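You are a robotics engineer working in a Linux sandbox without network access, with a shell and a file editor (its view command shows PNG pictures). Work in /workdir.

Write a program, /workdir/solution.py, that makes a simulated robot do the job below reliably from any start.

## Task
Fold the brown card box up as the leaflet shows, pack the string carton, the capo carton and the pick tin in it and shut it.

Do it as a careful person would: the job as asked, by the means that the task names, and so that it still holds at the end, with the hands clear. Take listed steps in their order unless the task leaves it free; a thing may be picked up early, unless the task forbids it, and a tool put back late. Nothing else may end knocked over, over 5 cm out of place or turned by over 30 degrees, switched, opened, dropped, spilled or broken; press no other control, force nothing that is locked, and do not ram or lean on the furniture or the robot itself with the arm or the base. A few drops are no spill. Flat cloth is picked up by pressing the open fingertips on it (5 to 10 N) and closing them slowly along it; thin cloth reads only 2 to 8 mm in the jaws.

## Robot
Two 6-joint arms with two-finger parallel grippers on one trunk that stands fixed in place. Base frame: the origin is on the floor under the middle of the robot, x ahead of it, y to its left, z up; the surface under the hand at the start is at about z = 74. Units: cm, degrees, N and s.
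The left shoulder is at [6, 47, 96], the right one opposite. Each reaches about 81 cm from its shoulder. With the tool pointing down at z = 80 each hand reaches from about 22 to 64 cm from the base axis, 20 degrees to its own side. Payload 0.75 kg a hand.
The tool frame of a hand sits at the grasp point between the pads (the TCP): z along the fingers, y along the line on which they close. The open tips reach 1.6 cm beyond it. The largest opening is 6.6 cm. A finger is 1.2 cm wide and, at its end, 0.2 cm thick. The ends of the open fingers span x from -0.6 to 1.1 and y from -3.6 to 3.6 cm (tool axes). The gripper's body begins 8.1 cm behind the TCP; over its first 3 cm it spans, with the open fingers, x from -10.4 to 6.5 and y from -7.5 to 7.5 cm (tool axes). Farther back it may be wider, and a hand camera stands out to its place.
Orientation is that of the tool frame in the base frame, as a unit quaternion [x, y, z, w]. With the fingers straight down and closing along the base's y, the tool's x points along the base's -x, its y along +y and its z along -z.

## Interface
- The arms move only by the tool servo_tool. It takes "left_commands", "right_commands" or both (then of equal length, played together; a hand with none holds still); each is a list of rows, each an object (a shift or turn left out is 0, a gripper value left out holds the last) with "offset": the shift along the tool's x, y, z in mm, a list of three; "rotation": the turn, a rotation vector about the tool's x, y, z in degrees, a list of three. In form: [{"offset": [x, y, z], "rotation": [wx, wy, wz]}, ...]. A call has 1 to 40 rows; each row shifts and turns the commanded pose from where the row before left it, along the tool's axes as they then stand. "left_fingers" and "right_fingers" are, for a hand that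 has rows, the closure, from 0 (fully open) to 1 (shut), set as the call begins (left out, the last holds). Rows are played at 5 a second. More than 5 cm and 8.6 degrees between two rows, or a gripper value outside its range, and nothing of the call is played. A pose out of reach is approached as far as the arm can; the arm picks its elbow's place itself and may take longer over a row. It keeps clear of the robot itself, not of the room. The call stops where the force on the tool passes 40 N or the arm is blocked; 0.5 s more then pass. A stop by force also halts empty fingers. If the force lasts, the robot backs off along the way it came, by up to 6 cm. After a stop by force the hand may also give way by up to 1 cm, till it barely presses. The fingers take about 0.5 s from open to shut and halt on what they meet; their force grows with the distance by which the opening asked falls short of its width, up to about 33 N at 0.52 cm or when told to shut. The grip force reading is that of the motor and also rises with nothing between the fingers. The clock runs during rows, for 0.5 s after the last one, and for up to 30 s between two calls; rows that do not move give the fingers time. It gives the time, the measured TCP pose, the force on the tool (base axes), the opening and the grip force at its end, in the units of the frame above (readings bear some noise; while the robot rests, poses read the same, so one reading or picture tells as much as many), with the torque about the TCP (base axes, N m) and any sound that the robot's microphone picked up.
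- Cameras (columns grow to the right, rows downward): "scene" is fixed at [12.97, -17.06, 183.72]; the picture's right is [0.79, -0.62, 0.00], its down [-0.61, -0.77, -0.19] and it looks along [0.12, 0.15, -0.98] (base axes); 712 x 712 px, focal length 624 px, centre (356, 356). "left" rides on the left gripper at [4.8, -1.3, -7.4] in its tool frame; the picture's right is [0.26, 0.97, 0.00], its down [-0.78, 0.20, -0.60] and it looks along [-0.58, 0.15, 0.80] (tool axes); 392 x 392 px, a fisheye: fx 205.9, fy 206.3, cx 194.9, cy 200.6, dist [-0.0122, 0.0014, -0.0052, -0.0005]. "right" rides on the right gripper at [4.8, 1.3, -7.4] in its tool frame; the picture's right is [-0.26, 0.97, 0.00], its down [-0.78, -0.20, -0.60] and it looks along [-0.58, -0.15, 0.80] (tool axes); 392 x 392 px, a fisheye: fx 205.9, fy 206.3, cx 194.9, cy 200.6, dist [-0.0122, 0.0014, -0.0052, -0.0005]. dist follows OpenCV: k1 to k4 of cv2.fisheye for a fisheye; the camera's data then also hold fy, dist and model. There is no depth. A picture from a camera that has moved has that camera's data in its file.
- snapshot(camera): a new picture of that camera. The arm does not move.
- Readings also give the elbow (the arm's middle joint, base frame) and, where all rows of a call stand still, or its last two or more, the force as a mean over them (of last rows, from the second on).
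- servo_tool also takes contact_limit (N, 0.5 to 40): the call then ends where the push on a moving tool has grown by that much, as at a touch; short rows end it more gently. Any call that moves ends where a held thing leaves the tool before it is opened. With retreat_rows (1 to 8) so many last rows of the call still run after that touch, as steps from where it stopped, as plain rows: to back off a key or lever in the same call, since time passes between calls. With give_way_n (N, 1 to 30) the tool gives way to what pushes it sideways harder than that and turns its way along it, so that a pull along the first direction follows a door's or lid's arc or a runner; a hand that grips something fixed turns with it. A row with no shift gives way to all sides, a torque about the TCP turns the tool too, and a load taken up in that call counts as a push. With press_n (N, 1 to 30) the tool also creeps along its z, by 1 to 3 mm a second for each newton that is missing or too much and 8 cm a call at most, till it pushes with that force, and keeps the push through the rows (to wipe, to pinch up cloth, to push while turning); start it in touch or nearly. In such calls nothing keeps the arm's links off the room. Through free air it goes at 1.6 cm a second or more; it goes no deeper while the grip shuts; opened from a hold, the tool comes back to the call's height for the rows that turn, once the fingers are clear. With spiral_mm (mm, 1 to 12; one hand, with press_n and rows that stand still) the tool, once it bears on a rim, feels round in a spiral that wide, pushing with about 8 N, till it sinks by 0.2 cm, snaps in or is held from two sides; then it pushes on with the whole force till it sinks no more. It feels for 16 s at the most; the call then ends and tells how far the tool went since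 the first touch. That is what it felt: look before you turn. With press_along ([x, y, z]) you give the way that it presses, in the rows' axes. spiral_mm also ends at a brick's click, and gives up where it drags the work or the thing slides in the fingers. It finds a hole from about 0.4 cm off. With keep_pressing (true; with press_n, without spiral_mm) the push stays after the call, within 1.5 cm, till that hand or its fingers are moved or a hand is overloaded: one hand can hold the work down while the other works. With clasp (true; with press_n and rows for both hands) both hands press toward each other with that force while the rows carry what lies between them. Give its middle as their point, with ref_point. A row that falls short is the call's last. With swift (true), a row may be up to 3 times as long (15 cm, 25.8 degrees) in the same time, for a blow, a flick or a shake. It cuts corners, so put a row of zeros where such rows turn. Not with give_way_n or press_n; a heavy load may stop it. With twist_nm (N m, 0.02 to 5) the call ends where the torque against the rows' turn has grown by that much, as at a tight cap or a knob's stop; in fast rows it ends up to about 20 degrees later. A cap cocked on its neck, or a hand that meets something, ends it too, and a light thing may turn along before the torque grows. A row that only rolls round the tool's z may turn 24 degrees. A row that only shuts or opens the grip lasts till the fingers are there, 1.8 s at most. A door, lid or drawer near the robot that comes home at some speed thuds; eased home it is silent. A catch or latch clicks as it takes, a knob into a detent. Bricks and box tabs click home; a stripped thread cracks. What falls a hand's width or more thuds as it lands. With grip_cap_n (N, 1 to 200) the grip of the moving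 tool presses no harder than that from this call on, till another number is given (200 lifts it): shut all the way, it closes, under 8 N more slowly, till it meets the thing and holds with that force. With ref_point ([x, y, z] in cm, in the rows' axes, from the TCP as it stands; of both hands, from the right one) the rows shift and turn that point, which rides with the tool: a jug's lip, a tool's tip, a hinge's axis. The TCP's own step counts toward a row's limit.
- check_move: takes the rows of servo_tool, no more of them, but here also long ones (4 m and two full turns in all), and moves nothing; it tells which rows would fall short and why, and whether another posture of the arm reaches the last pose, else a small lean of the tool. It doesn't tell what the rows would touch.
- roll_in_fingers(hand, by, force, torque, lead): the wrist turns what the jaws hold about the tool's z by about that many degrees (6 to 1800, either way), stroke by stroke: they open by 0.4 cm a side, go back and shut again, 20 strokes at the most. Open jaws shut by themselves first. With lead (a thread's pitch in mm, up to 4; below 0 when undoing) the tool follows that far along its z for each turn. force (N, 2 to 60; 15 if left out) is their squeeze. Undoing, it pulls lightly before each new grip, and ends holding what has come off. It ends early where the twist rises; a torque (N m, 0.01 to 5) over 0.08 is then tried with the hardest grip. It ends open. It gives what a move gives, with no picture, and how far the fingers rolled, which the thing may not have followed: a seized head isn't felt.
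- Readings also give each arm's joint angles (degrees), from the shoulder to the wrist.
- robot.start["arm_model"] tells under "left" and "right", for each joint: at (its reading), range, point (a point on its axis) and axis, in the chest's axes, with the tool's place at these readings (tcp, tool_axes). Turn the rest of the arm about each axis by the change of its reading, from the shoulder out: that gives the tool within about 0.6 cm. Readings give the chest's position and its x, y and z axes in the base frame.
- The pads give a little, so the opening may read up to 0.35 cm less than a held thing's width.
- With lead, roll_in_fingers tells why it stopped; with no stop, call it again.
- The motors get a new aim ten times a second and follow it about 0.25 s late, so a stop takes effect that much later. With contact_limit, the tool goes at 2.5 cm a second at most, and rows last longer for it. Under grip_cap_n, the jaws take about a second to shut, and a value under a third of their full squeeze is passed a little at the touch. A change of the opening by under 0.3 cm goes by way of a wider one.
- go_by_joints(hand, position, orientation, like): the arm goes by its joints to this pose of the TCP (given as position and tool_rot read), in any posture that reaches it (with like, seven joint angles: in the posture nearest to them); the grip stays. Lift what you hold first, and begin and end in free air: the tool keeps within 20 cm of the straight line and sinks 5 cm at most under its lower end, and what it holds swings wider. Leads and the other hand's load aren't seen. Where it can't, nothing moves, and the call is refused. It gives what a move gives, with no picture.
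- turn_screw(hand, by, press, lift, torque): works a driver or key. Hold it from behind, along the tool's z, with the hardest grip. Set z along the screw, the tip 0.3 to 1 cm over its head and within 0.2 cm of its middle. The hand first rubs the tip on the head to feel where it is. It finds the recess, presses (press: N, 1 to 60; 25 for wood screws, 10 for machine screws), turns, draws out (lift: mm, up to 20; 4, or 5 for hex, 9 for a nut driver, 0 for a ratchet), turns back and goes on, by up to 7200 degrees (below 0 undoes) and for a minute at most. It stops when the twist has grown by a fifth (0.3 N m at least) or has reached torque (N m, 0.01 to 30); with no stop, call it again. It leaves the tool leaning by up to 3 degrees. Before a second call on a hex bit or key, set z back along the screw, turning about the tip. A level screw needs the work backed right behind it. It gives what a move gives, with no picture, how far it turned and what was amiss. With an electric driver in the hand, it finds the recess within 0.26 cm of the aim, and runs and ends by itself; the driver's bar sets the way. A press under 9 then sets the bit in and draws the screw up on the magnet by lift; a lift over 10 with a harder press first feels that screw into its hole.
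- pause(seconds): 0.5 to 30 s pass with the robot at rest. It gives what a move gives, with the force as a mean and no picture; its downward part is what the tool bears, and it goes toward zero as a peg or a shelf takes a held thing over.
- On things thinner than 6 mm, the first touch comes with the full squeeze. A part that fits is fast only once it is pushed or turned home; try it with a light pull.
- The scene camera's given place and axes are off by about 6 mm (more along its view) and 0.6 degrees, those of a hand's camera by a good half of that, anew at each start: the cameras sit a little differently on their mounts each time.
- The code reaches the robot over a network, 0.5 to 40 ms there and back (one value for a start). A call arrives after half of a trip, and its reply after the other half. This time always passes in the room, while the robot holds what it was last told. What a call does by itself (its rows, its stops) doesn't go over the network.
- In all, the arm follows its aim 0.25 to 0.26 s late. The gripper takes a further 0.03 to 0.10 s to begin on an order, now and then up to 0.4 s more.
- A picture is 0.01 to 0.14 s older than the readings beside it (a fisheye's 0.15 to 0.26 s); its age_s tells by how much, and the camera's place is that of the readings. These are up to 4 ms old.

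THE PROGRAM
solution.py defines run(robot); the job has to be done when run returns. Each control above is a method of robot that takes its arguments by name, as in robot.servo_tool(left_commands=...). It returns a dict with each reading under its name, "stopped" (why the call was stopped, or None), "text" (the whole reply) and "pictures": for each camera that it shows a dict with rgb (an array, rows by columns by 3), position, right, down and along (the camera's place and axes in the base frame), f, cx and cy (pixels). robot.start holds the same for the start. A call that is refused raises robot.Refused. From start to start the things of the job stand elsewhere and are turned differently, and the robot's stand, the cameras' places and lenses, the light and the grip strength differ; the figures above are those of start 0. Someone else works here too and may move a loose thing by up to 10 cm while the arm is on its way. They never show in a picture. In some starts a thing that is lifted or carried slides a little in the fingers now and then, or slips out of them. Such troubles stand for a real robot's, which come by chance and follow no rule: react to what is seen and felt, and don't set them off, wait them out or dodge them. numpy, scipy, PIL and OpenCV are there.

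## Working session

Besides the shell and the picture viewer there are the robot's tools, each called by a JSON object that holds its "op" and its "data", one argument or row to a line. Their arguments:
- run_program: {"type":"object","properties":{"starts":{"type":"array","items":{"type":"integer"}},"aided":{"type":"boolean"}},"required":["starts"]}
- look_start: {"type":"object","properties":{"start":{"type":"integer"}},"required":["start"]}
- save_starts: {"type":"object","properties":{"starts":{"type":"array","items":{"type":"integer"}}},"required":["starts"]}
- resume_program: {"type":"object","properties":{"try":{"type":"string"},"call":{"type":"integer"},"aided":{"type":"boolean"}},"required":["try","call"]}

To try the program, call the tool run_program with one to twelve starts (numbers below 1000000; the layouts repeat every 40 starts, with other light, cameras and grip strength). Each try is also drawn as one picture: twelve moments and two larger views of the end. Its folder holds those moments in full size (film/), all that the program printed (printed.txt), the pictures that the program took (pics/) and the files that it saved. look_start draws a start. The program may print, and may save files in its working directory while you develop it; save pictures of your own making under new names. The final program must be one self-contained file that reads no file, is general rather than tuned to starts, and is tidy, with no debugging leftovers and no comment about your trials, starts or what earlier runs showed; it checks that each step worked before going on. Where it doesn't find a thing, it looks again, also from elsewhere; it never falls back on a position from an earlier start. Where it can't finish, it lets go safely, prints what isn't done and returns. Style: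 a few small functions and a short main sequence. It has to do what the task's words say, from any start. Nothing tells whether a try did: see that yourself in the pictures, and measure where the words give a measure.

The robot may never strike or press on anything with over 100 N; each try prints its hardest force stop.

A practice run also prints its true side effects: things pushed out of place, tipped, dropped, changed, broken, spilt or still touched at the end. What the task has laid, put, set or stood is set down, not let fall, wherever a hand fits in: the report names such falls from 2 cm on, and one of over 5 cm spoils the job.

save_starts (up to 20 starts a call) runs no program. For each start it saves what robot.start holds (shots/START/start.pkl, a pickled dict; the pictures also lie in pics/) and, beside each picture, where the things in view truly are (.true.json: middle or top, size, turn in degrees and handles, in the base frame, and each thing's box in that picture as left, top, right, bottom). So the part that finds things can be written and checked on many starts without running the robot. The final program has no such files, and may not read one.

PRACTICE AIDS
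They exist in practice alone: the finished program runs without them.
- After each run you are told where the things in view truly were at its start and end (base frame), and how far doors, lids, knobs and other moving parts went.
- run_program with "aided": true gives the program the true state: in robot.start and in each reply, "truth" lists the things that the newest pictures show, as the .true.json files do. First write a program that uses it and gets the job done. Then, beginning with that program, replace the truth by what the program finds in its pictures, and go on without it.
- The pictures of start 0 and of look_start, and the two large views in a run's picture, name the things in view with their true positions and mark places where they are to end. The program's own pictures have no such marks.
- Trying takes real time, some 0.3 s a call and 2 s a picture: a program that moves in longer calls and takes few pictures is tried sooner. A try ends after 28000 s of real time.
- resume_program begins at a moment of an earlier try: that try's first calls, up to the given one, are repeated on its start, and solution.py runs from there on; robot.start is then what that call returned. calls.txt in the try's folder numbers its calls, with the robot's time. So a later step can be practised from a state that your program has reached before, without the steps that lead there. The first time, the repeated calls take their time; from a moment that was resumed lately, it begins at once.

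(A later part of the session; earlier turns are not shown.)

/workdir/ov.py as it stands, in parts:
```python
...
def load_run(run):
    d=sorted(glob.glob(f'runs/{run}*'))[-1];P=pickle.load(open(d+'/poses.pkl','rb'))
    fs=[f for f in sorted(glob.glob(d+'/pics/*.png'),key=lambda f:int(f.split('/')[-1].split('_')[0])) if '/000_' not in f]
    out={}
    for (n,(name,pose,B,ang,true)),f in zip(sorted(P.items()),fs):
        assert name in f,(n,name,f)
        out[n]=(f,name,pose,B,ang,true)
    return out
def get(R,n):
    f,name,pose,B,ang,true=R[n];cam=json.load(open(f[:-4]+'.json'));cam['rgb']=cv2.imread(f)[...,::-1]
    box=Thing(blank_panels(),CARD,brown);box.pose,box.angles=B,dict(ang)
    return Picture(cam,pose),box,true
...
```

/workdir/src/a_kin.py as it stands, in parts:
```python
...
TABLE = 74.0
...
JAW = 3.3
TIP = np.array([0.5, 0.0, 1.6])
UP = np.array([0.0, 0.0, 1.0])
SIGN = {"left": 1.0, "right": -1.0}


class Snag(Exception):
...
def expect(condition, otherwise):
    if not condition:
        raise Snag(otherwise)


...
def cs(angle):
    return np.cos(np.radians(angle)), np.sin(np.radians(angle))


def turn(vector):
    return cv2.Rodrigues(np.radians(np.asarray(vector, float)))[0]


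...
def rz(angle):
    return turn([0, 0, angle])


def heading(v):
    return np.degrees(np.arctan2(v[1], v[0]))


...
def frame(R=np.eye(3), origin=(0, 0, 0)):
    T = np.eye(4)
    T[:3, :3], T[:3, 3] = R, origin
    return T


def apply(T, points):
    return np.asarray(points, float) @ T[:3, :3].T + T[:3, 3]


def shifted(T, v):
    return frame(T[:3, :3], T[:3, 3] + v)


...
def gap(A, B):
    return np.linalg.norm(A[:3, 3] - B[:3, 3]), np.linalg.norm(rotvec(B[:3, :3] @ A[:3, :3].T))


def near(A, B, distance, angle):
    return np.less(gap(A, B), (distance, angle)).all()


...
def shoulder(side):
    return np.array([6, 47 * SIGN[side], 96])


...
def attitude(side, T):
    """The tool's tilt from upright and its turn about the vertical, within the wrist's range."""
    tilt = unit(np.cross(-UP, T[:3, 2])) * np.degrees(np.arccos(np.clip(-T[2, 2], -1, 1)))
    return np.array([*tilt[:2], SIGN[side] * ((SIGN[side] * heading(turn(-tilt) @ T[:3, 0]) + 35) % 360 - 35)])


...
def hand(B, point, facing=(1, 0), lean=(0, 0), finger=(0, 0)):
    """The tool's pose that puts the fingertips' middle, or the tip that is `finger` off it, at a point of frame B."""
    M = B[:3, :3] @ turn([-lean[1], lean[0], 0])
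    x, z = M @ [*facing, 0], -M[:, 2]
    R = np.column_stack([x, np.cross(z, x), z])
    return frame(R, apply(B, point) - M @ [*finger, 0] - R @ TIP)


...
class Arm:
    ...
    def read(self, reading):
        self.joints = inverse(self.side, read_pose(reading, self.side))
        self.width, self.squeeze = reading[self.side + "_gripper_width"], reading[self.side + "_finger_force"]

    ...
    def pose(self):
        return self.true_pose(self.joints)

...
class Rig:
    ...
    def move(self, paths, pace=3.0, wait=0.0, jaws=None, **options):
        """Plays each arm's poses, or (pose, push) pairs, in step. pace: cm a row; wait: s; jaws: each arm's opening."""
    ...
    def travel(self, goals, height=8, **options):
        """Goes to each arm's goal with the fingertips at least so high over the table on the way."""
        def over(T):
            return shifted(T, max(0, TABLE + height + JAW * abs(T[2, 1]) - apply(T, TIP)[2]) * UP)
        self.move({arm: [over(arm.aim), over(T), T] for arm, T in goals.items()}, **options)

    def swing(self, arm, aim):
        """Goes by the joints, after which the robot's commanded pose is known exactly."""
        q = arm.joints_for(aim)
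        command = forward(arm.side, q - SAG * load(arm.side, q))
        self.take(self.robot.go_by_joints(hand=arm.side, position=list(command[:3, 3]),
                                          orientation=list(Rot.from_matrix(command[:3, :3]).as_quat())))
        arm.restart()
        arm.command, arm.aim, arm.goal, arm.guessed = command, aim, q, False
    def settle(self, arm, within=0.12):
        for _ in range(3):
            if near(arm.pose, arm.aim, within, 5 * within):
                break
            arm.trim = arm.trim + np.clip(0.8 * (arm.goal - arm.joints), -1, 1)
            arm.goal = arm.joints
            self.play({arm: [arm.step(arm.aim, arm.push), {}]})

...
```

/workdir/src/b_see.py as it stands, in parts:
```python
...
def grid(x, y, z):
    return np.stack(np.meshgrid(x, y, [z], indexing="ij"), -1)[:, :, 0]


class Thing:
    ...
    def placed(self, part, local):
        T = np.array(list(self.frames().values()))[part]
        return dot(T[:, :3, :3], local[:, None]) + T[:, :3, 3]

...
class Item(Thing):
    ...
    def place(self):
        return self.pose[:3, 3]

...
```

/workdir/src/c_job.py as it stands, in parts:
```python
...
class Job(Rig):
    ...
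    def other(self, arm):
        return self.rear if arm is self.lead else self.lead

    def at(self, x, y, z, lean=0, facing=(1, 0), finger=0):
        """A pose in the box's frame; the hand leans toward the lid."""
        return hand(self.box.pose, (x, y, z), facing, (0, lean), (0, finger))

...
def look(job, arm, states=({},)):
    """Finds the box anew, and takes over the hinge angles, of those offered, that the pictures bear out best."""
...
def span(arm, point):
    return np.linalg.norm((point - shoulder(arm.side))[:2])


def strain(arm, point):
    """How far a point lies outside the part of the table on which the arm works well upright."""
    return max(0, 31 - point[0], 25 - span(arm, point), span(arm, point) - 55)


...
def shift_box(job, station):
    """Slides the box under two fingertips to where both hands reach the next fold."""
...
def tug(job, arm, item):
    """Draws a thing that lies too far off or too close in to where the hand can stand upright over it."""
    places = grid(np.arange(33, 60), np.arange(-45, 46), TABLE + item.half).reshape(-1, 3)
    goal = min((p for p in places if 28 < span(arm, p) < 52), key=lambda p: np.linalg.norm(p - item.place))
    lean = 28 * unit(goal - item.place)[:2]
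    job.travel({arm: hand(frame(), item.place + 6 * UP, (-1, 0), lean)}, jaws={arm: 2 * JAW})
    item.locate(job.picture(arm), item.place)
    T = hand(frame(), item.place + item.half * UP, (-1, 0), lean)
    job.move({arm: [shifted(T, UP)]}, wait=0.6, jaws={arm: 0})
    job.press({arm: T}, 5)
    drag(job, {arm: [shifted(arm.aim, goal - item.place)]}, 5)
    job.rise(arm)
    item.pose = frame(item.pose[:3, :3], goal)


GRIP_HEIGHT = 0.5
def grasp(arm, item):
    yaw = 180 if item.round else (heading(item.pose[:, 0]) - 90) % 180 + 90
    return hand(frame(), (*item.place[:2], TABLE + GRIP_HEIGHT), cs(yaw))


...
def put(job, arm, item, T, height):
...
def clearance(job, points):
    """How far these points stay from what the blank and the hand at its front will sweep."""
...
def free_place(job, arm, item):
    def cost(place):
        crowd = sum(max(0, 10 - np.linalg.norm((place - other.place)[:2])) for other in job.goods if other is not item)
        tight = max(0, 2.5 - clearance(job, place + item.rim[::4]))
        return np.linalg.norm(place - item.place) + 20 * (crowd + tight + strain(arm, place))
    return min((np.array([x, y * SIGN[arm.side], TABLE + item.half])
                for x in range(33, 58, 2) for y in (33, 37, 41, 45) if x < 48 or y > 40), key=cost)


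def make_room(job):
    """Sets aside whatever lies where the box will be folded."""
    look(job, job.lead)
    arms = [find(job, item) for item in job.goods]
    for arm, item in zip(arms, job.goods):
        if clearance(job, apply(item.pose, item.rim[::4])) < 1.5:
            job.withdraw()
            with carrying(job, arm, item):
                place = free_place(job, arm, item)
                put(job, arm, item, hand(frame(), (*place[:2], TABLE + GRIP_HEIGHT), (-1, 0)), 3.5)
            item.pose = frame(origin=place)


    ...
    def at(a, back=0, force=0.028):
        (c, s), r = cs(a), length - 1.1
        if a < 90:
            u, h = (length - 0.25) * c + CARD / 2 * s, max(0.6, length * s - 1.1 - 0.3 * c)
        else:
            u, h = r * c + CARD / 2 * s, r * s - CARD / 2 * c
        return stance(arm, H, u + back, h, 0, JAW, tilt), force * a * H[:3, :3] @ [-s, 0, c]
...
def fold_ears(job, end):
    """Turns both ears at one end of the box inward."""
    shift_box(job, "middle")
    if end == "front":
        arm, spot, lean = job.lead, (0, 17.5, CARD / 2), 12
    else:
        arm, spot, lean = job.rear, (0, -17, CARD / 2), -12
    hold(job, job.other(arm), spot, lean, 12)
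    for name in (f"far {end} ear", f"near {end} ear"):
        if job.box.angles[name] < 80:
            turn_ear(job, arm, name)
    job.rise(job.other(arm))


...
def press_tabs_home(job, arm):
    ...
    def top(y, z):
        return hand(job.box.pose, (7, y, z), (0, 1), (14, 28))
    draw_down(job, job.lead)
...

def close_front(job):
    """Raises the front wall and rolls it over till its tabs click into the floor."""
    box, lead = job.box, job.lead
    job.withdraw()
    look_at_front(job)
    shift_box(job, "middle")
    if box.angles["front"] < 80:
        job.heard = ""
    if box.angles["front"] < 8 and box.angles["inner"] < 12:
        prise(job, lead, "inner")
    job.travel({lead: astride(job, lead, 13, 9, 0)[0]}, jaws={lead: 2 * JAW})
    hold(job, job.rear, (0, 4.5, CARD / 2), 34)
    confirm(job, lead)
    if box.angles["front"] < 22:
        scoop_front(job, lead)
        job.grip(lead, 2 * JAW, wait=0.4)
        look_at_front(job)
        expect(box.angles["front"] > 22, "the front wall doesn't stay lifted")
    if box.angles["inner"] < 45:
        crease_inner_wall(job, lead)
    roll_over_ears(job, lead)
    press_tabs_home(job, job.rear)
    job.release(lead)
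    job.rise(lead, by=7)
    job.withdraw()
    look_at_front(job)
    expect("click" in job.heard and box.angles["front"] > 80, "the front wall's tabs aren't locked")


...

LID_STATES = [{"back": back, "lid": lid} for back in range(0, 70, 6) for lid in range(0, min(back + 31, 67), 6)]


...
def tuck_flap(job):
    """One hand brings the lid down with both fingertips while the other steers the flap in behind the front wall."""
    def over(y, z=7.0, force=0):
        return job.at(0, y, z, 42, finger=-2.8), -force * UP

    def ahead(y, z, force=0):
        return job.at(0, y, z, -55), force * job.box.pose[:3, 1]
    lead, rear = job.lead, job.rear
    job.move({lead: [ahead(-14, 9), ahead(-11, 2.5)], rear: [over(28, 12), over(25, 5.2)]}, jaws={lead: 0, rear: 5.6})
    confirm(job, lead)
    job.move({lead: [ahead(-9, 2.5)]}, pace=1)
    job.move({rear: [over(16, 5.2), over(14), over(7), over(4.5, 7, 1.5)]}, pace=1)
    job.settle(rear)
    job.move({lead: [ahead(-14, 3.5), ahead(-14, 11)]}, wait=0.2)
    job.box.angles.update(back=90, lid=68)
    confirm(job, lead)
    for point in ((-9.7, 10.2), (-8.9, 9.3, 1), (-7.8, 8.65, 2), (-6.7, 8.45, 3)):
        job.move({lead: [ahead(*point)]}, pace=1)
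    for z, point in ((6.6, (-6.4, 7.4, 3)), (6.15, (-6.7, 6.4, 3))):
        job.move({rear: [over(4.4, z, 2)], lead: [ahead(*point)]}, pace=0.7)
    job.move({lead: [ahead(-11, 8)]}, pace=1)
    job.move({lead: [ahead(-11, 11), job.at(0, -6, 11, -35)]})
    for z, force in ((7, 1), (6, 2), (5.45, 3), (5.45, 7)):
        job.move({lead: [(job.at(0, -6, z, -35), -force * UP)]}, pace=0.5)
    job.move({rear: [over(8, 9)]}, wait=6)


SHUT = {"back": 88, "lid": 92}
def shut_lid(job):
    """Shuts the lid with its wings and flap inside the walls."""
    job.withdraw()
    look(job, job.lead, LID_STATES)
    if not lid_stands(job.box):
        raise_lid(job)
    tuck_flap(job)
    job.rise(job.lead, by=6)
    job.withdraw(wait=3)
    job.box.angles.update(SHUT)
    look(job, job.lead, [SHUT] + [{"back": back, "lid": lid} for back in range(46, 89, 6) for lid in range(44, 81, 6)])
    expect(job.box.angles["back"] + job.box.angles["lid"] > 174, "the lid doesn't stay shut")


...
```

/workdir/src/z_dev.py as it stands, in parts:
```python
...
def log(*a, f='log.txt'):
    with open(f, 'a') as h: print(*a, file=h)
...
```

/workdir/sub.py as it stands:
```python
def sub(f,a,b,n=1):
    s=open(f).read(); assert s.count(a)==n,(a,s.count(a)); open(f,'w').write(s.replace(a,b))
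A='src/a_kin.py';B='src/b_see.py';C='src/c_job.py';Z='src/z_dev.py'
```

```bash
cd /workdir; python3 - <<'E'
from sub import *
sub(A,"""    return np.array([*tilt[:2], SIGN[side] * ((SIGN[side] * heading(turn(-tilt) @ T[:3, 0]) + 35) % 360 - 35)])
""","""    stop = heading(T[:3, 3] - shoulder(side))
    return np.array([*tilt[:2], stop + (heading(turn(-tilt) @ T[:3, 0]) - stop) % (360 * SIGN[side])])
""")
sub(A,"""SIGN = {"left": 1.0, "right": -1.0}
""","""SIGN = {"left": 1.0, "right": -1.0}
FAR = 44.0  # Beyond this x a hand may touch the leaflet.
""")
sub(A,"""        def over(T):
            return shifted(T, max(0, TABLE + height + JAW * abs(T[2, 1]) - apply(T, TIP)[2]) * UP)
        self.move({arm: [over(arm.aim), over(T), T] for arm, T in goals.items()}, **options)
""","""        def over(T):
            return shifted(T, max(0, TABLE + height + JAW * abs(T[2, 1]) - apply(T, TIP)[2]) * UP)

        def drawn_in(arm, T):
            out = (T[:3, 3] - shoulder(arm.side)) * [1, 1, 0]
            return shifted(T, min(0, FAR - T[0, 3]) * out / out[0])

        def way(arm, A, B):
            return [A, B] if near(A, B, 6, 20) else [A, drawn_in(arm, A), drawn_in(arm, B), B]
        self.move({arm: way(arm, over(arm.aim), over(T)) + [T] for arm, T in goals.items()}, **options)
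""")
sub(A,'''"""Goes to each arm's goal with the fingertips at least so high over the table on the way."""''','''"""Goes to each arm's goal, keeping the fingertips so high over the table and the hand clear of the leaflet."""''')
sub(C,"""    places = grid(np.arange(33, 60), np.arange(-45, 46), TABLE + item.half).reshape(-1, 3)
    goal = min((p for p in places if 28 < span(arm, p) < 52), key=lambda p: np.linalg.norm(p - item.place))
""","""    def roomy(p):
        return 28 < span(arm, p) < 52 and np.linalg.norm((others - p)[:, :2], axis=1).min() > 9.5
    rim = job.box.placed(job.box.part, job.box.rim)
    others = np.array([*rim[rim[:, 2] > TABLE + 1], *(other.place for other in job.goods if other is not item)])
    places = grid(np.arange(33, 60), np.arange(-45, 46), TABLE + item.half).reshape(-1, 3)
    goal = min(filter(roomy, places), key=lambda p: np.linalg.norm(p - item.place))
""")
sub(C,"""    yaw = 180 if item.round else (heading(item.pose[:, 0]) - 90) % 180 + 90
    return hand(frame(), (*item.place[:2], TABLE + GRIP_HEIGHT), cs(yaw))
""","""    \"\"\"The grip that keeps the wrist off its stop and, far out, turns the hand's bulky side away from the leaflet.\"\"\"
    stop, wanted = heading(item.place - shoulder(arm.side)), 180 if item.place[0] < FAR else -45 * SIGN[arm.side]
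    yaws = np.arange(0, 360, 30) if item.round else heading(item.pose[:, 0]) + np.array([0, 180])
    yaw = max(yaws, key=lambda a: cs(a - wanted)[0] - 3 * (cs(a - stop)[0] > 0.97))
    return hand(frame(), (*item.place[:2], TABLE + GRIP_HEIGHT), cs(yaw))
""")
sub(C,"""    def cost(place):
        crowd = sum(max(0, 10 - np.linalg.norm((place - other.place)[:2])) for other in job.goods if other is not item)
        tight = max(0, 2.5 - clearance(job, place + item.rim[::4]))
        return np.linalg.norm(place - item.place) + 20 * (crowd + tight + strain(arm, place))
    return min((np.array([x, y * SIGN[arm.side], TABLE + item.half])
                for x in range(33, 58, 2) for y in (33, 37, 41, 45) if x < 48 or y > 40), key=cost)
""","""    def cost(T):
        crowd = sum(max(0, 10 - np.linalg.norm(T[:3, 3] - other.place)) for other in job.goods if other is not item)
        tight = max(0, 2.5 - clearance(job, apply(T, item.rim[::4])))
        return gap(T, item.pose)[0] + 20 * (crowd + tight + strain(arm, T[:3, 3]))
    return min((frame(rz(0 if x < FAR else 90), (x, y * SIGN[arm.side], TABLE + item.half))
                for x in range(33, 56, 2) for y in (33, 37, 41, 44) if x < FAR or y > 40), key=cost)
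""")
sub(C,"""                place = free_place(job, arm, item)
                put(job, arm, item, hand(frame(), (*place[:2], TABLE + GRIP_HEIGHT), (-1, 0)), 3.5)
            item.pose = frame(origin=place)
""","""                item.pose = free_place(job, arm, item)
                put(job, arm, item, grasp(arm, item), 3.5)
""")
sub(C,"""((6.6, (-6.4, 7.4, 3)), (6.15, (-6.7, 6.4, 3))):
        job.move({rear: [over(4.4, z, 2)], lead: [ahead(*point)]}, pace=0.7)
""","""((6.6, (-6.4, 7.4, 3)), (6.2, (-6.7, 6.4, 3))):
        job.move({rear: [over(4.4, z, 5)], lead: [ahead(*point)]}, pace=0.7)
    job.settle(rear, 0.2)
""")
sub(C,"""        job.move({lead: [(job.at(0, -6, z, -35), -force * UP)]}, pace=0.5)
""","""        job.move({lead: [(job.at(0, -6, z, -35), -force * UP)]}, pace=0.5)
        expect(z > 6.5 or lead.pose[2, 3] < lead.aim[2, 3] + 0.25, "the flap isn't behind the front wall")
""")
sub(C,"""LID_STATES = [{"back": back, "lid": lid} for back in range(0, 70, 6) for lid in range(0, min(back + 31, 67), 6)]
""","""LID_STATES = [{"back": back, "lid": lid} for back in range(0, 60, 7) for lid in range(0, back + 21, 2)]
""")
sub(C,"""[SHUT] + [{"back": back, "lid": lid} for back in range(46, 89, 6) for lid in range(44, 81, 6)])""","""[SHUT] + LID_STATES)""")
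sub(C,"(7, y, z), (0, 1), (14, 28))","(7.3, y, z), (0, 1), (19, 28))")
sub(C,"""    shift_box(job, "middle")
    if box.angles["front"] < 80:
        job.heard = ""
""","""    if front_locked(job):
        return
    shift_box(job, "middle")
    job.heard = ""
""")
sub(C,"""expect("click" in job.heard and box.angles["front"] > 80, """,'''expect(front_locked(job), ''')
sub(C,'''def close_front(job):''','''def front_locked(job):
    return "click" in job.heard and job.box.angles["front"] > 80


def close_front(job):''')
E
cat > t23.py <<'E'
# re-run lid looks offline
import sys,re,time
exec(open('ov.py').read().split("if __name__")[0])
class J:
    def picture(s,arm=None): return s.p[1 if arm else 0]
for d in sorted(sum((glob.glob(f'runs/{r}*') for r in sys.argv[1:]),[])):
    R=load_run(d[5:]);seen=set()
    for l in open(d+'/log.txt'):
        m=re.match(r'(\d+) LOOK (raise_lid|shut_lid).* back (\S+)/(\S+) lid (\S+)/(\S+)',l)
        if not m or int(m[1]) in seen or float(m[4])<10 or len(seen)>3: continue
        n=int(m[1]);seen.add(n);j=J();a,box,_=get(R,n-1);b,_,_=get(R,n);j.p=[a,b];j.box=box;t=time.time()
        look(j,1,LID_STATES+([SHUT] if box.angles['back']>80 else []))
        print(d[5:],n,R[n][1],'true',m[4],m[6],'old',m[3],m[5],'new %.0f %.0f'%(box.angles['back'],box.angles['lid']),'%.0fs'%(time.time()-t))
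E
python3 t23.py 070_start18 070_start31 070_start14 070_start24 070_start2 069_start4 067_start25
```

```text
067_start25 598 left true 21.4 -0.7 old 21.2 -0.0 new 21 0 11s
067_start25 607 right true 43.5 24.6 old 40.8 27.6 new 41 27 9s
067_start25 633 right true 87.7 93.4 old 86.9 94.3 new 87 94 12s
069_start4 623 right true 20.4 -0.7 old 22.5 -4.1 new 23 -5 9s
069_start4 632 left true 42.0 18.2 old 42.6 18.3 new 42 19 9s
069_start4 649 left true 29.7 26.4 old 26.8 30.5 new 27 30 12s
069_start4 667 left true 29.2 30.1 old 23.8 34.0 new 24 34 11s
070_start14 594 left true 21.7 -0.8 old 20.5 0.7 new 20 1 6s
070_start14 603 right true 43.2 24.1 old 47.5 18.3 new 42 26 5s
070_start14 631 right true 87.7 92.9 old 86.9 90.5 new 87 90 13s
070_start18 608 right true 22.2 -0.6 old 20.0 1.9 new 20 2 11s
070_start18 617 left true 43.7 25.0 old 27.4 55.3 new 32 47 8s
070_start18 627 left true 43.7 25.0 old 29.4 53.7 new 28 54 8s
070_start18 641 left true 45.3 26.8 old 34.4 51.8 new 35 52 7sTraceback (most recent call last):
  File "/workdir/t23.py", line 11, in <module>
    n=int(m[1]);seen.add(n);j=J();a,box,_=get(R,n-1);b,_,_=get(R,n);j.p=[a,b];j.box=box;t=time.time()
                                          ~~~^^^^^^^
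  File "<string>", line 14, in get
KeyError: 525
```

```bash
cd /workdir && wc -l src/*.py && cat src/a_kin.py
```

```text
  338 src/a_kin.py
  254 src/b_see.py
  770 src/c_job.py
  110 src/z_dev.py
 1472 total
"""Folds a mailer box up from its flat blank, packs two cartons and a tin in it and shuts it. Units: cm, degrees, N."""
from contextlib import contextmanager, suppress

import cv2
import numpy as np
from scipy.optimize import least_squares
from scipy.spatial.transform import Rotation as Rot

TABLE = 74.0
CARD = 0.28
JAW = 3.3
TIP = np.array([0.5, 0.0, 1.6])
UP = np.array([0.0, 0.0, 1.0])
SIGN = {"left": 1.0, "right": -1.0}
FAR = 44.0  # Beyond this x a hand may touch the leaflet.


class Snag(Exception):
    """A step went wrong and may be tried again."""


class Slip(Snag):
    """What the jaws held has left them."""


class Unfinished(Exception):
    """A step can't be done."""


def expect(condition, otherwise):
    if not condition:
        raise Snag(otherwise)


# ---------------------------------------------------------------- geometry

def cs(angle):
    return np.cos(np.radians(angle)), np.sin(np.radians(angle))


def turn(vector):
    return cv2.Rodrigues(np.radians(np.asarray(vector, float)))[0]


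def rotvec(R):
    return Rot.from_matrix(R).as_rotvec(degrees=True)


def ry(angle):
    return turn([0, angle, 0])


def rz(angle):
    return turn([0, 0, angle])


def heading(v):
    return np.degrees(np.arctan2(v[1], v[0]))


def unit(v):
    return v / (np.linalg.norm(v, axis=-1, keepdims=True) + 1e-12)


def dot(a, b):
    return np.sum(a * b, axis=-1)


def frame(R=np.eye(3), origin=(0, 0, 0)):
    T = np.eye(4)
    T[:3, :3], T[:3, 3] = R, origin
    return T


def apply(T, points):
    return np.asarray(points, float) @ T[:3, :3].T + T[:3, 3]


def shifted(T, v):
    return frame(T[:3, :3], T[:3, 3] + v)


def nudge(v):
    return frame(turn(v[:3]), v[3:])


def gap(A, B):
    return np.linalg.norm(A[:3, 3] - B[:3, 3]), np.linalg.norm(rotvec(B[:3, :3] @ A[:3, :3].T))


def near(A, B, distance, angle):
    return np.less(gap(A, B), (distance, angle)).all()


def slid(T, v):
    """The frame T moved along the table by (x, y, yaw)."""
    return frame(rz(v[2]) @ T[:3, :3], T[:3, 3] + [v[0], v[1], 0])


def slide(A, B):
    return np.array([*(B - A)[:2, 3], heading(B[:3, :3] @ A[0, :3])])


# ---------------------------------------------------------------- the arms

SAG = np.array([0, 0.13, 0.27, 0, 0, 0])
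DRAG = np.array([0.22, 0.18, 0.3, 0.15, 0.17, 0.25])
DRAG_PER_LOAD = np.array([0, 0.075, 0.045, 0, 0, 0])
GIVE = np.array([0.75, 0.26, 0.22, 1.0, 0.42, 1.3])


def shoulder(side):
    return np.array([6, 47 * SIGN[side], 96])


def forward(side, q):
    s = SIGN[side]
    base = rz(-s * q[0])
    R = base @ ry(q[1] + q[2]) @ rz(-s * q[3]) @ ry(q[4]) @ rz(-s * q[5])
    wrist = base @ (ry(q[1]) @ [6, 0, 30] + ry(q[1] + q[2]) @ [0, 0, 30])
    return frame(R, shoulder(side) + wrist + 20 * R[:, 2])


def inverse(side, T):
    s, w = SIGN[side], T[:3, 3] - 20 * T[:3, 2] - shoulder(side)
    d, upper = np.linalg.norm(w), np.hypot(6, 30)
    a = np.degrees(np.arccos(np.clip((upper ** 2 + d * d - 900) / (2 * upper * d), -1, 1)))
    b = np.degrees(np.arccos(np.clip((900 + d * d - upper ** 2) / (60 * d), -1, 1)))
    lean = heading([w[2], np.hypot(w[0], w[1])])
    q2 = lean - a - heading([30, 6])
    M = (rz(heading(w)) @ ry(lean + b)).T @ T[:3, :3]
    return np.array([-s * heading(w), q2, lean + b - q2, -s * heading(M[:, 2]),
                     np.degrees(np.arccos(np.clip(M[2, 2], -1, 1))), -s * heading([-M[2, 0], M[2, 1]])])


def jacobian(side, q):
    T, moved = forward(side, q), [forward(side, q + step) for step in 0.01 * np.eye(6)]
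    return np.array([[*(U - T)[:3, 3], *rotvec(U[:3, :3] @ T[:3, :3].T)] for U in moved]).T / 0.01


def load(side, q):
    upper, fore = (ry(q[1]) @ [6, 0, 30])[0], 30 * cs(q[1] + q[2])[1]
    outer = 6.4 * (rz(SIGN[side] * q[0]) @ forward(side, q)[:3, 2])[0] + 1.15 * fore
    return np.array([0, outer + 2 * upper, outer, 0, 0, 0]) / 10


def attitude(side, T):
    """The tool's tilt from upright and its turn about the vertical, within the wrist's range."""
    tilt = unit(np.cross(-UP, T[:3, 2])) * np.degrees(np.arccos(np.clip(-T[2, 2], -1, 1)))
    stop = heading(T[:3, 3] - shoulder(side))
    return np.array([*tilt[:2], stop + (heading(turn(-tilt) @ T[:3, 0]) - stop) % (360 * SIGN[side])])


def between(side, A, B, u):
    a = (1 - u) * attitude(side, A) + u * attitude(side, B)
    return frame(turn([*a[:2], 0]) @ rz(a[2]) @ turn([180, 0, 0]), (1 - u) * A[:3, 3] + u * B[:3, 3])


def hand(B, point, facing=(1, 0), lean=(0, 0), finger=(0, 0)):
    """The tool's pose that puts the fingertips' middle, or the tip that is `finger` off it, at a point of frame B."""
    M = B[:3, :3] @ turn([-lean[1], lean[0], 0])
    x, z = M @ [*facing, 0], -M[:, 2]
    R = np.column_stack([x, np.cross(z, x), z])
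    return frame(R, apply(B, point) - M @ [*finger, 0] - R @ TIP)


def read_pose(reading, side):
    return frame(Rot.from_quat(reading[side + "_tool_rot"]).as_matrix(), reading[side + "_position"])


def camera_pose(cam):
    axes = np.column_stack([cam["right"], cam["down"], cam["along"]])
    return frame(Rot.from_matrix(axes).as_matrix(), cam["position"])


class Arm:
    """Turns true poses and wanted pushes into rows, allowing for the joints' offsets, sag, friction and give."""

    def __init__(self, side, reading):
        self.side, self.offset, self.shift = side, np.zeros(6), np.zeros(3)
        self.mount = self.drawn_mount = np.linalg.inv(read_pose(reading, side)) @ camera_pose(reading["pictures"][side])
        self.read(reading)
        self.restart()

    def read(self, reading):
        self.joints = inverse(self.side, read_pose(reading, self.side))
        self.width, self.squeeze = reading[self.side + "_gripper_width"], reading[self.side + "_finger_force"]

    @property
    def pose(self):
        return self.true_pose(self.joints)

    def true_pose(self, q):
        return shifted(forward(self.side, q + self.offset), self.shift)

    def joints_for(self, T):
        return inverse(self.side, shifted(T, -self.shift)) - self.offset

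    def own(self, x, y, z, facing=180, lean=(0, 0)):
        """A pose given for the left arm, mirrored for the right."""
        return hand(frame(np.diag([1, SIGN[self.side], 1])), (x, y, z), cs(facing), lean)

    @property
    def home(self):
        return self.own(30, 27, 98)

    def restart(self):
        self.way, self.trim, self.push = np.zeros(6), np.zeros(6), np.zeros(3)
        self.lead = -SAG * load(self.side, self.joints)
        self.guess_command()

    def guess_command(self):
        self.command, self.guessed = forward(self.side, self.joints + self.lead), True
        self.stay()

    def stay(self):
        self.aim, self.goal = self.pose, self.joints

    def step(self, aim, push):
        q = self.joints_for(aim)
        self.way = np.clip(self.way + (q - self.goal) / 0.1, -1, 1)
        self.aim, self.goal, self.push = aim, q, push
        weight, J = load(self.side, q), jacobian(self.side, q)
        torque = 0.573 * J[:3].T @ push + J[3:].T @ np.cross(aim[:3, :3] @ TIP, push) / 100
        self.lead = (DRAG + DRAG_PER_LOAD * np.abs(weight)) * self.way - SAG * weight + GIVE * torque + self.trim
        D = np.linalg.inv(self.command) @ forward(self.side, q + self.lead)
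        v = np.r_[rotvec(D[:3, :3]), D[:3, 3]]
        v /= max(1, np.linalg.norm(v[:3]) / 8.4, np.linalg.norm(v[3:]) / 4.9)
        self.command = self.command @ nudge(v)
        return {"offset": list(10 * v[3:]), "rotation": list(v[:3])}


class Rig:
    """Both arms and the three cameras."""

    def __init__(self, robot):
        self.robot, self.heard, self.pictures = robot, "", {}
        self.arms = [Arm(side, robot.start) for side in SIGN]
        self.scene_pose = camera_pose(robot.start["pictures"]["scene"])

    def take(self, reading):
        self.heard, self.pictures = self.heard + reading["text"], {}
        for arm in self.arms:
            arm.read(reading)

    def picture(self, arm=None):
        name = arm.side if arm else "scene"
        if name not in self.pictures:
            cam = self.robot.snapshot(camera=name)["pictures"][name]
            self.pictures[name] = Picture(cam, arm.pose @ arm.mount if arm else self.scene_pose)
        return self.pictures[name]

    def play(self, rows, **options):
        fell_short = False
        for i in range(0, max(map(len, rows.values())), 40):
            reading = self.robot.servo_tool(**{arm.side + "_commands": r[i:i + 40] for arm, r in rows.items()}, **options)
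            self.take(reading)
            if reading["stopped"]:
                self.resume(rows)
                raise (Slip if "left the tool" in reading["stopped"] else Snag)(reading["stopped"])
            fell_short = fell_short or "out of reach" in reading["text"]
        if fell_short:
            close = all(near(arm.pose, arm.aim, 1, 4) for arm in rows)
            for arm in rows:
                arm.guess_command()
            expect(close, "a pose is out of reach")

    def resume(self, stopped):
        """A stop makes both arms stay where they are; one that was holding something down takes its push up again."""
        for arm in self.arms:
            aim, push = arm.aim, arm.push
            arm.restart()
            if arm not in stopped and push.any():
                self.move({arm: [(aim, push)]})

    def move(self, paths, pace=3.0, wait=0.0, jaws=None, **options):
        """Plays each arm's poses, or (pose, push) pairs, in step. pace: cm a row; wait: s; jaws: each arm's opening."""
        paths = {arm: [w if isinstance(w, tuple) else (w, np.zeros(3)) for w in path] for arm, path in paths.items()}
        rows = {arm: [] for arm in paths}
        for i in range(max(map(len, paths.values()))):
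            legs = {arm: (arm.aim, arm.push, *path[min(i, len(path) - 1)]) for arm, path in paths.items()}
            n = 1 + int(max(max(gap(A, B)[0] / pace, np.linalg.norm(G - F) / 4,
                                np.linalg.norm(attitude(arm.side, A) - attitude(arm.side, B)) / min(6.5, 5 * pace))
                            for arm, (A, F, B, G) in legs.items()))
            for arm, (A, F, B, G) in legs.items():
                rows[arm] += [arm.step(between(arm.side, A, B, j / n), F + (G - F) * j / n) for j in range(1, n + 1)]
        for arm, width in (jaws or {}).items():
            options[arm.side + "_fingers"] = float(np.clip(1 - width / (2 * JAW), 0, 1))
        self.play({arm: r + [{}] * round(5 * wait) for arm, r in rows.items()}, **options)

    def grip(self, arm, width, force=20, wait=1.0):
        self.move({arm: [(arm.aim, arm.push)]}, wait=wait, jaws={arm: width}, grip_cap_n=force)

    def release(self, arm, width=2 * JAW):
        arm.stay()
        self.move({arm: [arm.aim]}, wait=0.2)
        self.grip(arm, width, wait=0.6)

    def travel(self, goals, height=8, **options):
        """Goes to each arm's goal, keeping the fingertips so high over the table and the hand clear of the leaflet."""
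        def over(T):
            return shifted(T, max(0, TABLE + height + JAW * abs(T[2, 1]) - apply(T, TIP)[2]) * UP)

        def drawn_in(arm, T):
            out = (T[:3, 3] - shoulder(arm.side)) * [1, 1, 0]
            return shifted(T, min(0, FAR - T[0, 3]) * out / out[0])

        def way(arm, A, B):
            return [A, B] if near(A, B, 6, 20) else [A, drawn_in(arm, A), drawn_in(arm, B), B]
        self.move({arm: way(arm, over(arm.aim), over(T)) + [T] for arm, T in goals.items()}, **options)

    def swing(self, arm, aim):
        """Goes by the joints, after which the robot's commanded pose is known exactly."""
        q = arm.joints_for(aim)
        command = forward(arm.side, q - SAG * load(arm.side, q))
        self.take(self.robot.go_by_joints(hand=arm.side, position=list(command[:3, 3]),
                                          orientation=list(Rot.from_matrix(command[:3, :3]).as_quat())))
        arm.restart()
        arm.command, arm.aim, arm.goal, arm.guessed = command, aim, q, False

    def settle(self, arm, within=0.12):
        for _ in range(3):
            if near(arm.pose, arm.aim, within, 5 * within):
                break
            arm.trim = arm.trim + np.clip(0.8 * (arm.goal - arm.joints), -1, 1)
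            arm.goal = arm.joints
            self.play({arm: [arm.step(arm.aim, arm.push), {}]})

    def press(self, goals, force):
        self.move({arm: [(T, -3 * UP)] for arm, T in goals.items()}, pace=0.4, wait=0.2)
        for arm in goals:
            arm.stay()
        self.move({arm: [(arm.aim, -force * UP)] for arm in goals})

    def rise(self, *arms, by=2):
        for arm in arms:
            arm.stay()
        self.move({arm: [shifted(arm.aim, min(by, 2) * UP), shifted(arm.aim, by * UP)] for arm in arms}, pace=1.5)
```

```bash
cd /workdir && cat src/b_see.py
```

```text
# ---------------------------------------------------------------- seeing

class Picture:
    def __init__(self, cam, pose):
        self.cam, self.pose, self.tinted = cam, pose, {}
        self.rgb = cv2.GaussianBlur(cam["rgb"].astype(np.float32), (0, 0), 0.7)
        self.fisheye = cam.get("model") == "fisheye"

    @property
    def eye(self):
        return self.pose[:3, 3]

    def pixels(self, points):
        cam, (x, y, z) = self.cam, np.moveaxis(apply(np.linalg.inv(self.pose), points), -1, 0)
        if self.fisheye:
            r = np.hypot(x, y) + 1e-9
            t = np.minimum(np.arctan2(r, z), 1.4)
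            scale = t * np.polyval([*cam["dist"][::-1], 1], t * t) / r
        else:
            scale = 1 / np.maximum(z, 1)
        return np.stack([cam["cx"] + cam["f"] * scale * x, cam["cy"] + cam.get("fy", cam["f"]) * scale * y], -1)

    def shows(self, points):
        uv, size = self.pixels(points), np.array(self.rgb.shape[1::-1])
        inside = ((uv > 3) & (uv < size - 4)).all(-1)
        return inside & (np.linalg.norm(uv / size - 0.5, axis=-1) < 0.53) if self.fisheye else inside

    def sample(self, tint, points):
        if tint not in self.tinted:
            self.tinted[tint] = np.float32(tint(*np.moveaxis(self.rgb, -1, 0)))
        return cv2.remap(self.tinted[tint], np.float32(self.pixels(points)), None, cv2.INTER_LINEAR)


def grid(x, y, z):
    return np.stack(np.meshgrid(x, y, [z], indexing="ij"), -1)[:, :, 0]


class Thing:
    """Hinged slabs on the table. parts: name -> (parent, point on the hinge, hinge axis, convex outline)."""
    blur = 1.0

    def __init__(self, parts, thickness, tint):
        self.parts, self.half, self.tint = parts, thickness / 2, tint
        self.pose, self.angles = frame(origin=(38, 0, TABLE + self.half)), dict.fromkeys(parts, 0.0)
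        self.bounds, rim = [], []
        for i, (*_, outline) in enumerate(parts.values()):
            corners = np.pad(np.array(outline, float), ((0, 0), (0, 1)))
            sides = np.roll(corners, -1, 0) - corners
            normals = unit(np.cross(sides, UP))
            normals *= np.sign(dot(normals, corners - corners.mean(0)))[:, None]
            self.bounds.append((normals, dot(normals, corners)))
            for corner, side, normal in zip(corners, sides, normals):
                n = int(np.linalg.norm(side) / 0.5)
                rim += [(i, corner + side * (k + 0.5) / n, normal) for k in range(n)]
        self.part, self.rim, self.normals = map(np.array, zip(*rim))

    def frames(self, **angles):
        """Each part's frame, with the hinges at their known angles or at those given."""
        F, angles = {None: self.pose}, {**self.angles, **angles}
        for name, (parent, point, axis, _) in self.parts.items():
            R, pivot = turn(angles[name] * np.array([*axis, 0])), np.array([*point, 0])
            F[name] = F[parent] @ frame(R, pivot - R @ pivot)
        return {name: F[name] for name in self.parts}

    def placed(self, part, local):
        T = np.array(list(self.frames().values()))[part]
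        return dot(T[:, :3, :3], local[:, None]) + T[:, :3, 3]

    def silhouette(self, eye):
        """The rim points that stand against the table as seen from the eye: part, own place, place, outward way."""
        F = np.array(list(self.frames().values()))
        R, middle = F[self.part, :3, :3], self.placed(self.part, self.rim)
        normal, up, view = dot(R, self.normals[:, None]), R[:, :, 2], eye - middle
        face = -self.half * np.sign(dot(view, normal) * dot(view, up))[:, None]
        points = middle + face * up
        out = unit(np.cross(eye - points, np.cross(up, normal)))
        out *= np.sign(dot(out, 0.5 * normal + face * up))[:, None]
        clear = np.ones(len(points), bool)
        for G, (normals, limits) in zip(np.linalg.inv(F), self.bounds):
            for beside in (0.05, 0.55):
                start, ray = apply(G, eye), (points + beside * out - eye) @ G[:3, :3].T
                hit = start - ray * (start[2] / ray[:, 2:])
                clear &= (hit @ normals.T > limits).any(1) | (start[2] * ray[:, 2] > 0)
        return self.part[clear], (self.rim + face * UP)[clear], points[clear], out[clear]


def steps_down(picture, thing, reach):
    """Looks across the silhouette for the strongest step down of the thing's tint, within so many pixels."""
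    part, local, points, out = thing.silhouette(picture.eye)
    pixel = out * np.linalg.norm(points - picture.eye, axis=1, keepdims=True) / picture.cam["f"]
    offsets = np.arange(-reach, reach + 0.1, 0.25)
    profile = picture.sample(thing.tint, points[:, None] + pixel[:, None] * offsets[:, None])
    drop = profile[:, :-8] - profile[:, 8:]
    edge = points + pixel * offsets[4:-4][drop.argmax(1), None]
    planes = unit(np.cross(np.cross(points - picture.eye, out), edge - picture.eye)) @ picture.pose[:3, :3]
    shown = picture.shows(points) & picture.shows(edge)
    return drop.max(1)[shown], (part[shown], local[shown], planes[shown])


def find_edges(picture, thing, reach):
    drop, edges = steps_down(picture, thing, reach if picture.fisheye else max(3, reach / 2))
    return [e[drop > 15] for e in edges]


def misfit(picture, thing, edges):
    """How many pixels each rim point lies off the plane through the camera and the edge that was found for it."""
    part, local, planes = edges
    return picture.cam["f"] * dot(planes, unit(apply(np.linalg.inv(picture.pose), thing.placed(part, local))))


def fit(thing, pictures, change, spread, reaches=(16, 8, 4, 3), most=np.inf):
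    """Finds the change, of about the given spread, that lays the silhouette on the edges. Gives those that agree."""
    def errors(v):
        change(v)
        return np.concatenate([misfit(picture, thing, e) for picture, e in zip(pictures, edges)] + [v / spread])
    v = np.zeros(len(spread))
    for reach in reaches:
        edges = [find_edges(picture, thing, reach) for picture in pictures]
        v = least_squares(errors, v, bounds=(-most, most), loss="cauchy", f_scale=reach / 6, xtol=1e-3, ftol=1e-4).x
        change(v)
    return [[e[np.abs(misfit(picture, thing, found)) < thing.blur] for e in found] for picture, found in zip(pictures, edges)]


def fit_thing(thing, pictures, hinges=()):
    """Refines the thing's place and these hinges' angles; gives the number of edges that agree."""
    pose, angles = thing.pose, thing.angles

    def change(v):
        thing.pose = slid(pose, v)
        thing.angles = {**angles, **{name: angles[name] + a for name, a in zip(hinges, v[3:])}}
    return sum(len(part) for part, *_ in fit(thing, pictures, change, np.array([0.5, 0.5, 1.5] + [2.0] * len(hinges))))


def fit_camera(thing, picture, most=np.inf):
    pose = picture.pose

    def change(v):
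        picture.pose = pose @ nudge(v)
    return fit(thing, [picture], change, np.repeat([10, 1], 3), (20, 12, 6, 4, 3), most)[0]


def search(thing, picture, radius, yaws, cell=0.5):
    """Moves the thing to where its silhouette best matches the picture, within a radius and among these turns."""
    start, size, n = thing.pose, int((np.abs(thing.rim).max() + 4) / cell), int(radius / cell)
    span = cell * np.arange(-size - n, size + n + 1)
    table = grid(start[0, 3] + span, start[1, 3] + span, TABLE)
    slope = np.stack(np.gradient(cv2.GaussianBlur(picture.sample(thing.tint, table), (0, 0), 1.2), cell), -1)
    slope *= (cv2.erode(np.uint8(picture.shows(table)), np.ones((7, 7))) / (np.linalg.norm(slope, axis=-1) + 8))[..., None]
    found = []
    for yaw in yaws:
        thing.pose = slid(start, (0, 0, yaw))
        *_, points, out = thing.silhouette(picture.eye)
        cast = picture.eye + (points - picture.eye) * (TABLE - picture.eye[2]) / (points[:, 2:] - picture.eye[2])
        at = np.round((cast - start[:3, 3])[:, :2] / cell).astype(int)
        kept = np.abs(at).max(1) <= size
        template = np.zeros((2 * size + 1, 2 * size + 1, 2), np.float32)
        np.add.at(template, tuple(at[kept].T + size), -unit(out[kept, :2]))
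        score = cv2.matchTemplate(np.float32(slope), template, cv2.TM_CCORR)
        found.append((score.max(), *cell * (np.array(np.unravel_index(score.argmax(), score.shape)) - n), yaw))
    thing.pose = slid(start, max(found)[1:])


def support(thing, pictures):
    return sum(np.sum(np.tanh(steps_down(picture, thing, 3)[0] / 30) - 0.3) for picture in pictures)


# ---------------------------------------------------------------- the things

def mirrored(points):
    return list(points) + [(-x, y) for x, y in points[::-1]]


def blank_panels():
    """The flat blank: x across it, toward the robot once it is placed, and y toward the lid."""
    panels = {"base": (None, (0, 0), (1, 0), mirrored([(9.65, -8.65), (9.65, 8.65)])),
              "front": ("base", (-5, -8.65), (-1, 0), mirrored([(9.78, -13.97), (9.78, -8.65)])),
              "top": ("front", (0, -13.97), (-1, 0), mirrored([(9.38, -14.62), (9.38, -13.97)])),
              "inner": ("top", (-5, -14.62), (-1, 0), mirrored([(9.1, -19.87), (9.38, -14.62)])),
              "back": ("base", (0, 8.65), (1, 0), mirrored([(9.78, 8.65), (9.78, 13.96)])),
              "lid": ("back", (0, 13.96), (1, 0), mirrored([(9.2, 13.96), (9.2, 30.26)])),
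              "flap": ("lid", (0, 30.26), (1, 0), mirrored([(8.8, 30.26), (7.6, 34.75)]))}
    side = [(9.65, -8.31), (15, -8.31), (15, 8.31), (9.65, 8.31)]
    ear = [(10.02, 8.31), (14.82, 8.31), (14.82, 12.35), (13.85, 14.3), (10.02, 14.3)]
    wing = [(9.2, 14.6), (10.8, 15.3), (12.05, 16.55), (13.05, 18.1), (13.78, 19.7), (13.78, 27.8), (9.2, 29.65)]
    for s, where in ((1, "near"), (-1, "far")):
        panels[f"{where} side"] = ("base", (9.65 * s, -5.5), (0, -s), [(x * s, y) for x, y in side])
        panels[f"{where} wing"] = ("lid", (9.2 * s, 25.5), (0, -s), [(x * s, y) for x, y in wing])
        for e, end in ((-1, "front"), (1, "back")):
            panels[f"{where} {end} ear"] = (f"{where} side", (9.65 * s, 8.31 * e), (e, 0), [(x * s, y * e) for x, y in ear])
    return panels


def brown(r, g, b):
    return 1.25 * r - b


def vivid(r, g, b):
    """High where a colour is bright or strong, but not the card's."""
    top, low = np.maximum(np.maximum(r, g), b), np.minimum(np.minimum(r, g), b)
    return 100 * np.log(np.maximum(2 * top - low - 4 * np.maximum(0, np.minimum(r, g) - b), 0) + 30)


def purple(r, g, b):
    return (b > np.minimum(1.3 * g + 10, g + 35)) & (r > np.minimum(1.08 * g, g + 8))


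def green(r, g, b):
    return (g > np.minimum(1.25 * r + 8, r + 35)) & (g > 0.95 * b)


def red(r, g, b):
    return (r > np.minimum(1.5 * g + 15, g + 40)) & (np.abs(g - b) < 0.3 * (r - g) + 3)


class Item(Thing):
    """A thing to pack, gripped across its own y. spot: its x in the box, and its y toward the arm that brings it."""
    blur = 2.0

    def __init__(self, name, colour, outline, spot):
        super().__init__({name: (None, (0, 0), (1, 0), outline)}, 1.75, vivid)
        self.name, self.colour, self.spot = name, colour, spot
        self.length, self.width = np.ptp(outline, axis=0)
        self.round = self.length - self.width < 0.5

    @property
    def place(self):
        return self.pose[:3, 3]

    def patches(self, picture, cell=0.5):
        """Places on the table that show the thing's colour, the strongest first."""
        table = grid(np.arange(18, 78, cell), np.arange(-68, 68, cell), TABLE + self.half)
        share = picture.sample(self.colour, table) * picture.shows(table)
        blob = cv2.GaussianBlur(share, (0, 0), 1.5 / cell) - cv2.GaussianBlur(share, (0, 0), 4 / cell)
        peaks = (blob == cv2.dilate(blob, np.ones((15, 15)))) & (blob > 0.02)
        return table[peaks][np.argsort(-blob[peaks])[:3]]

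    def locate(self, picture, *expected):
        """Looks for the thing's shape where its colour shows, and then where it is expected."""
        known = self.pose
        for place in (*self.patches(picture), *expected):
            self.pose = frame(origin=place)
            search(self, picture, 5.1, [0] if self.round else range(0, 180, 6), cell=0.3)
            if fit_thing(self, [picture]) > 0.6 * len(self.rim) and np.linalg.norm(self.place - place) < self.length / 2 + 1.2:
                return True
        self.pose = known
        return False


def goods():
    return [Item("string carton", purple, mirrored([(4.78, -2.53), (4.78, 2.53)]), (3.5, 2.3)),
            Item("capo carton", green, mirrored([(4.28, -2.03), (4.28, 2.03)]), (-3.7, 2.7)),
            Item("pick tin", red, [2.63 * np.array(cs(a)) for a in range(0, 360, 15)], (-2.4, 4.8))]
```

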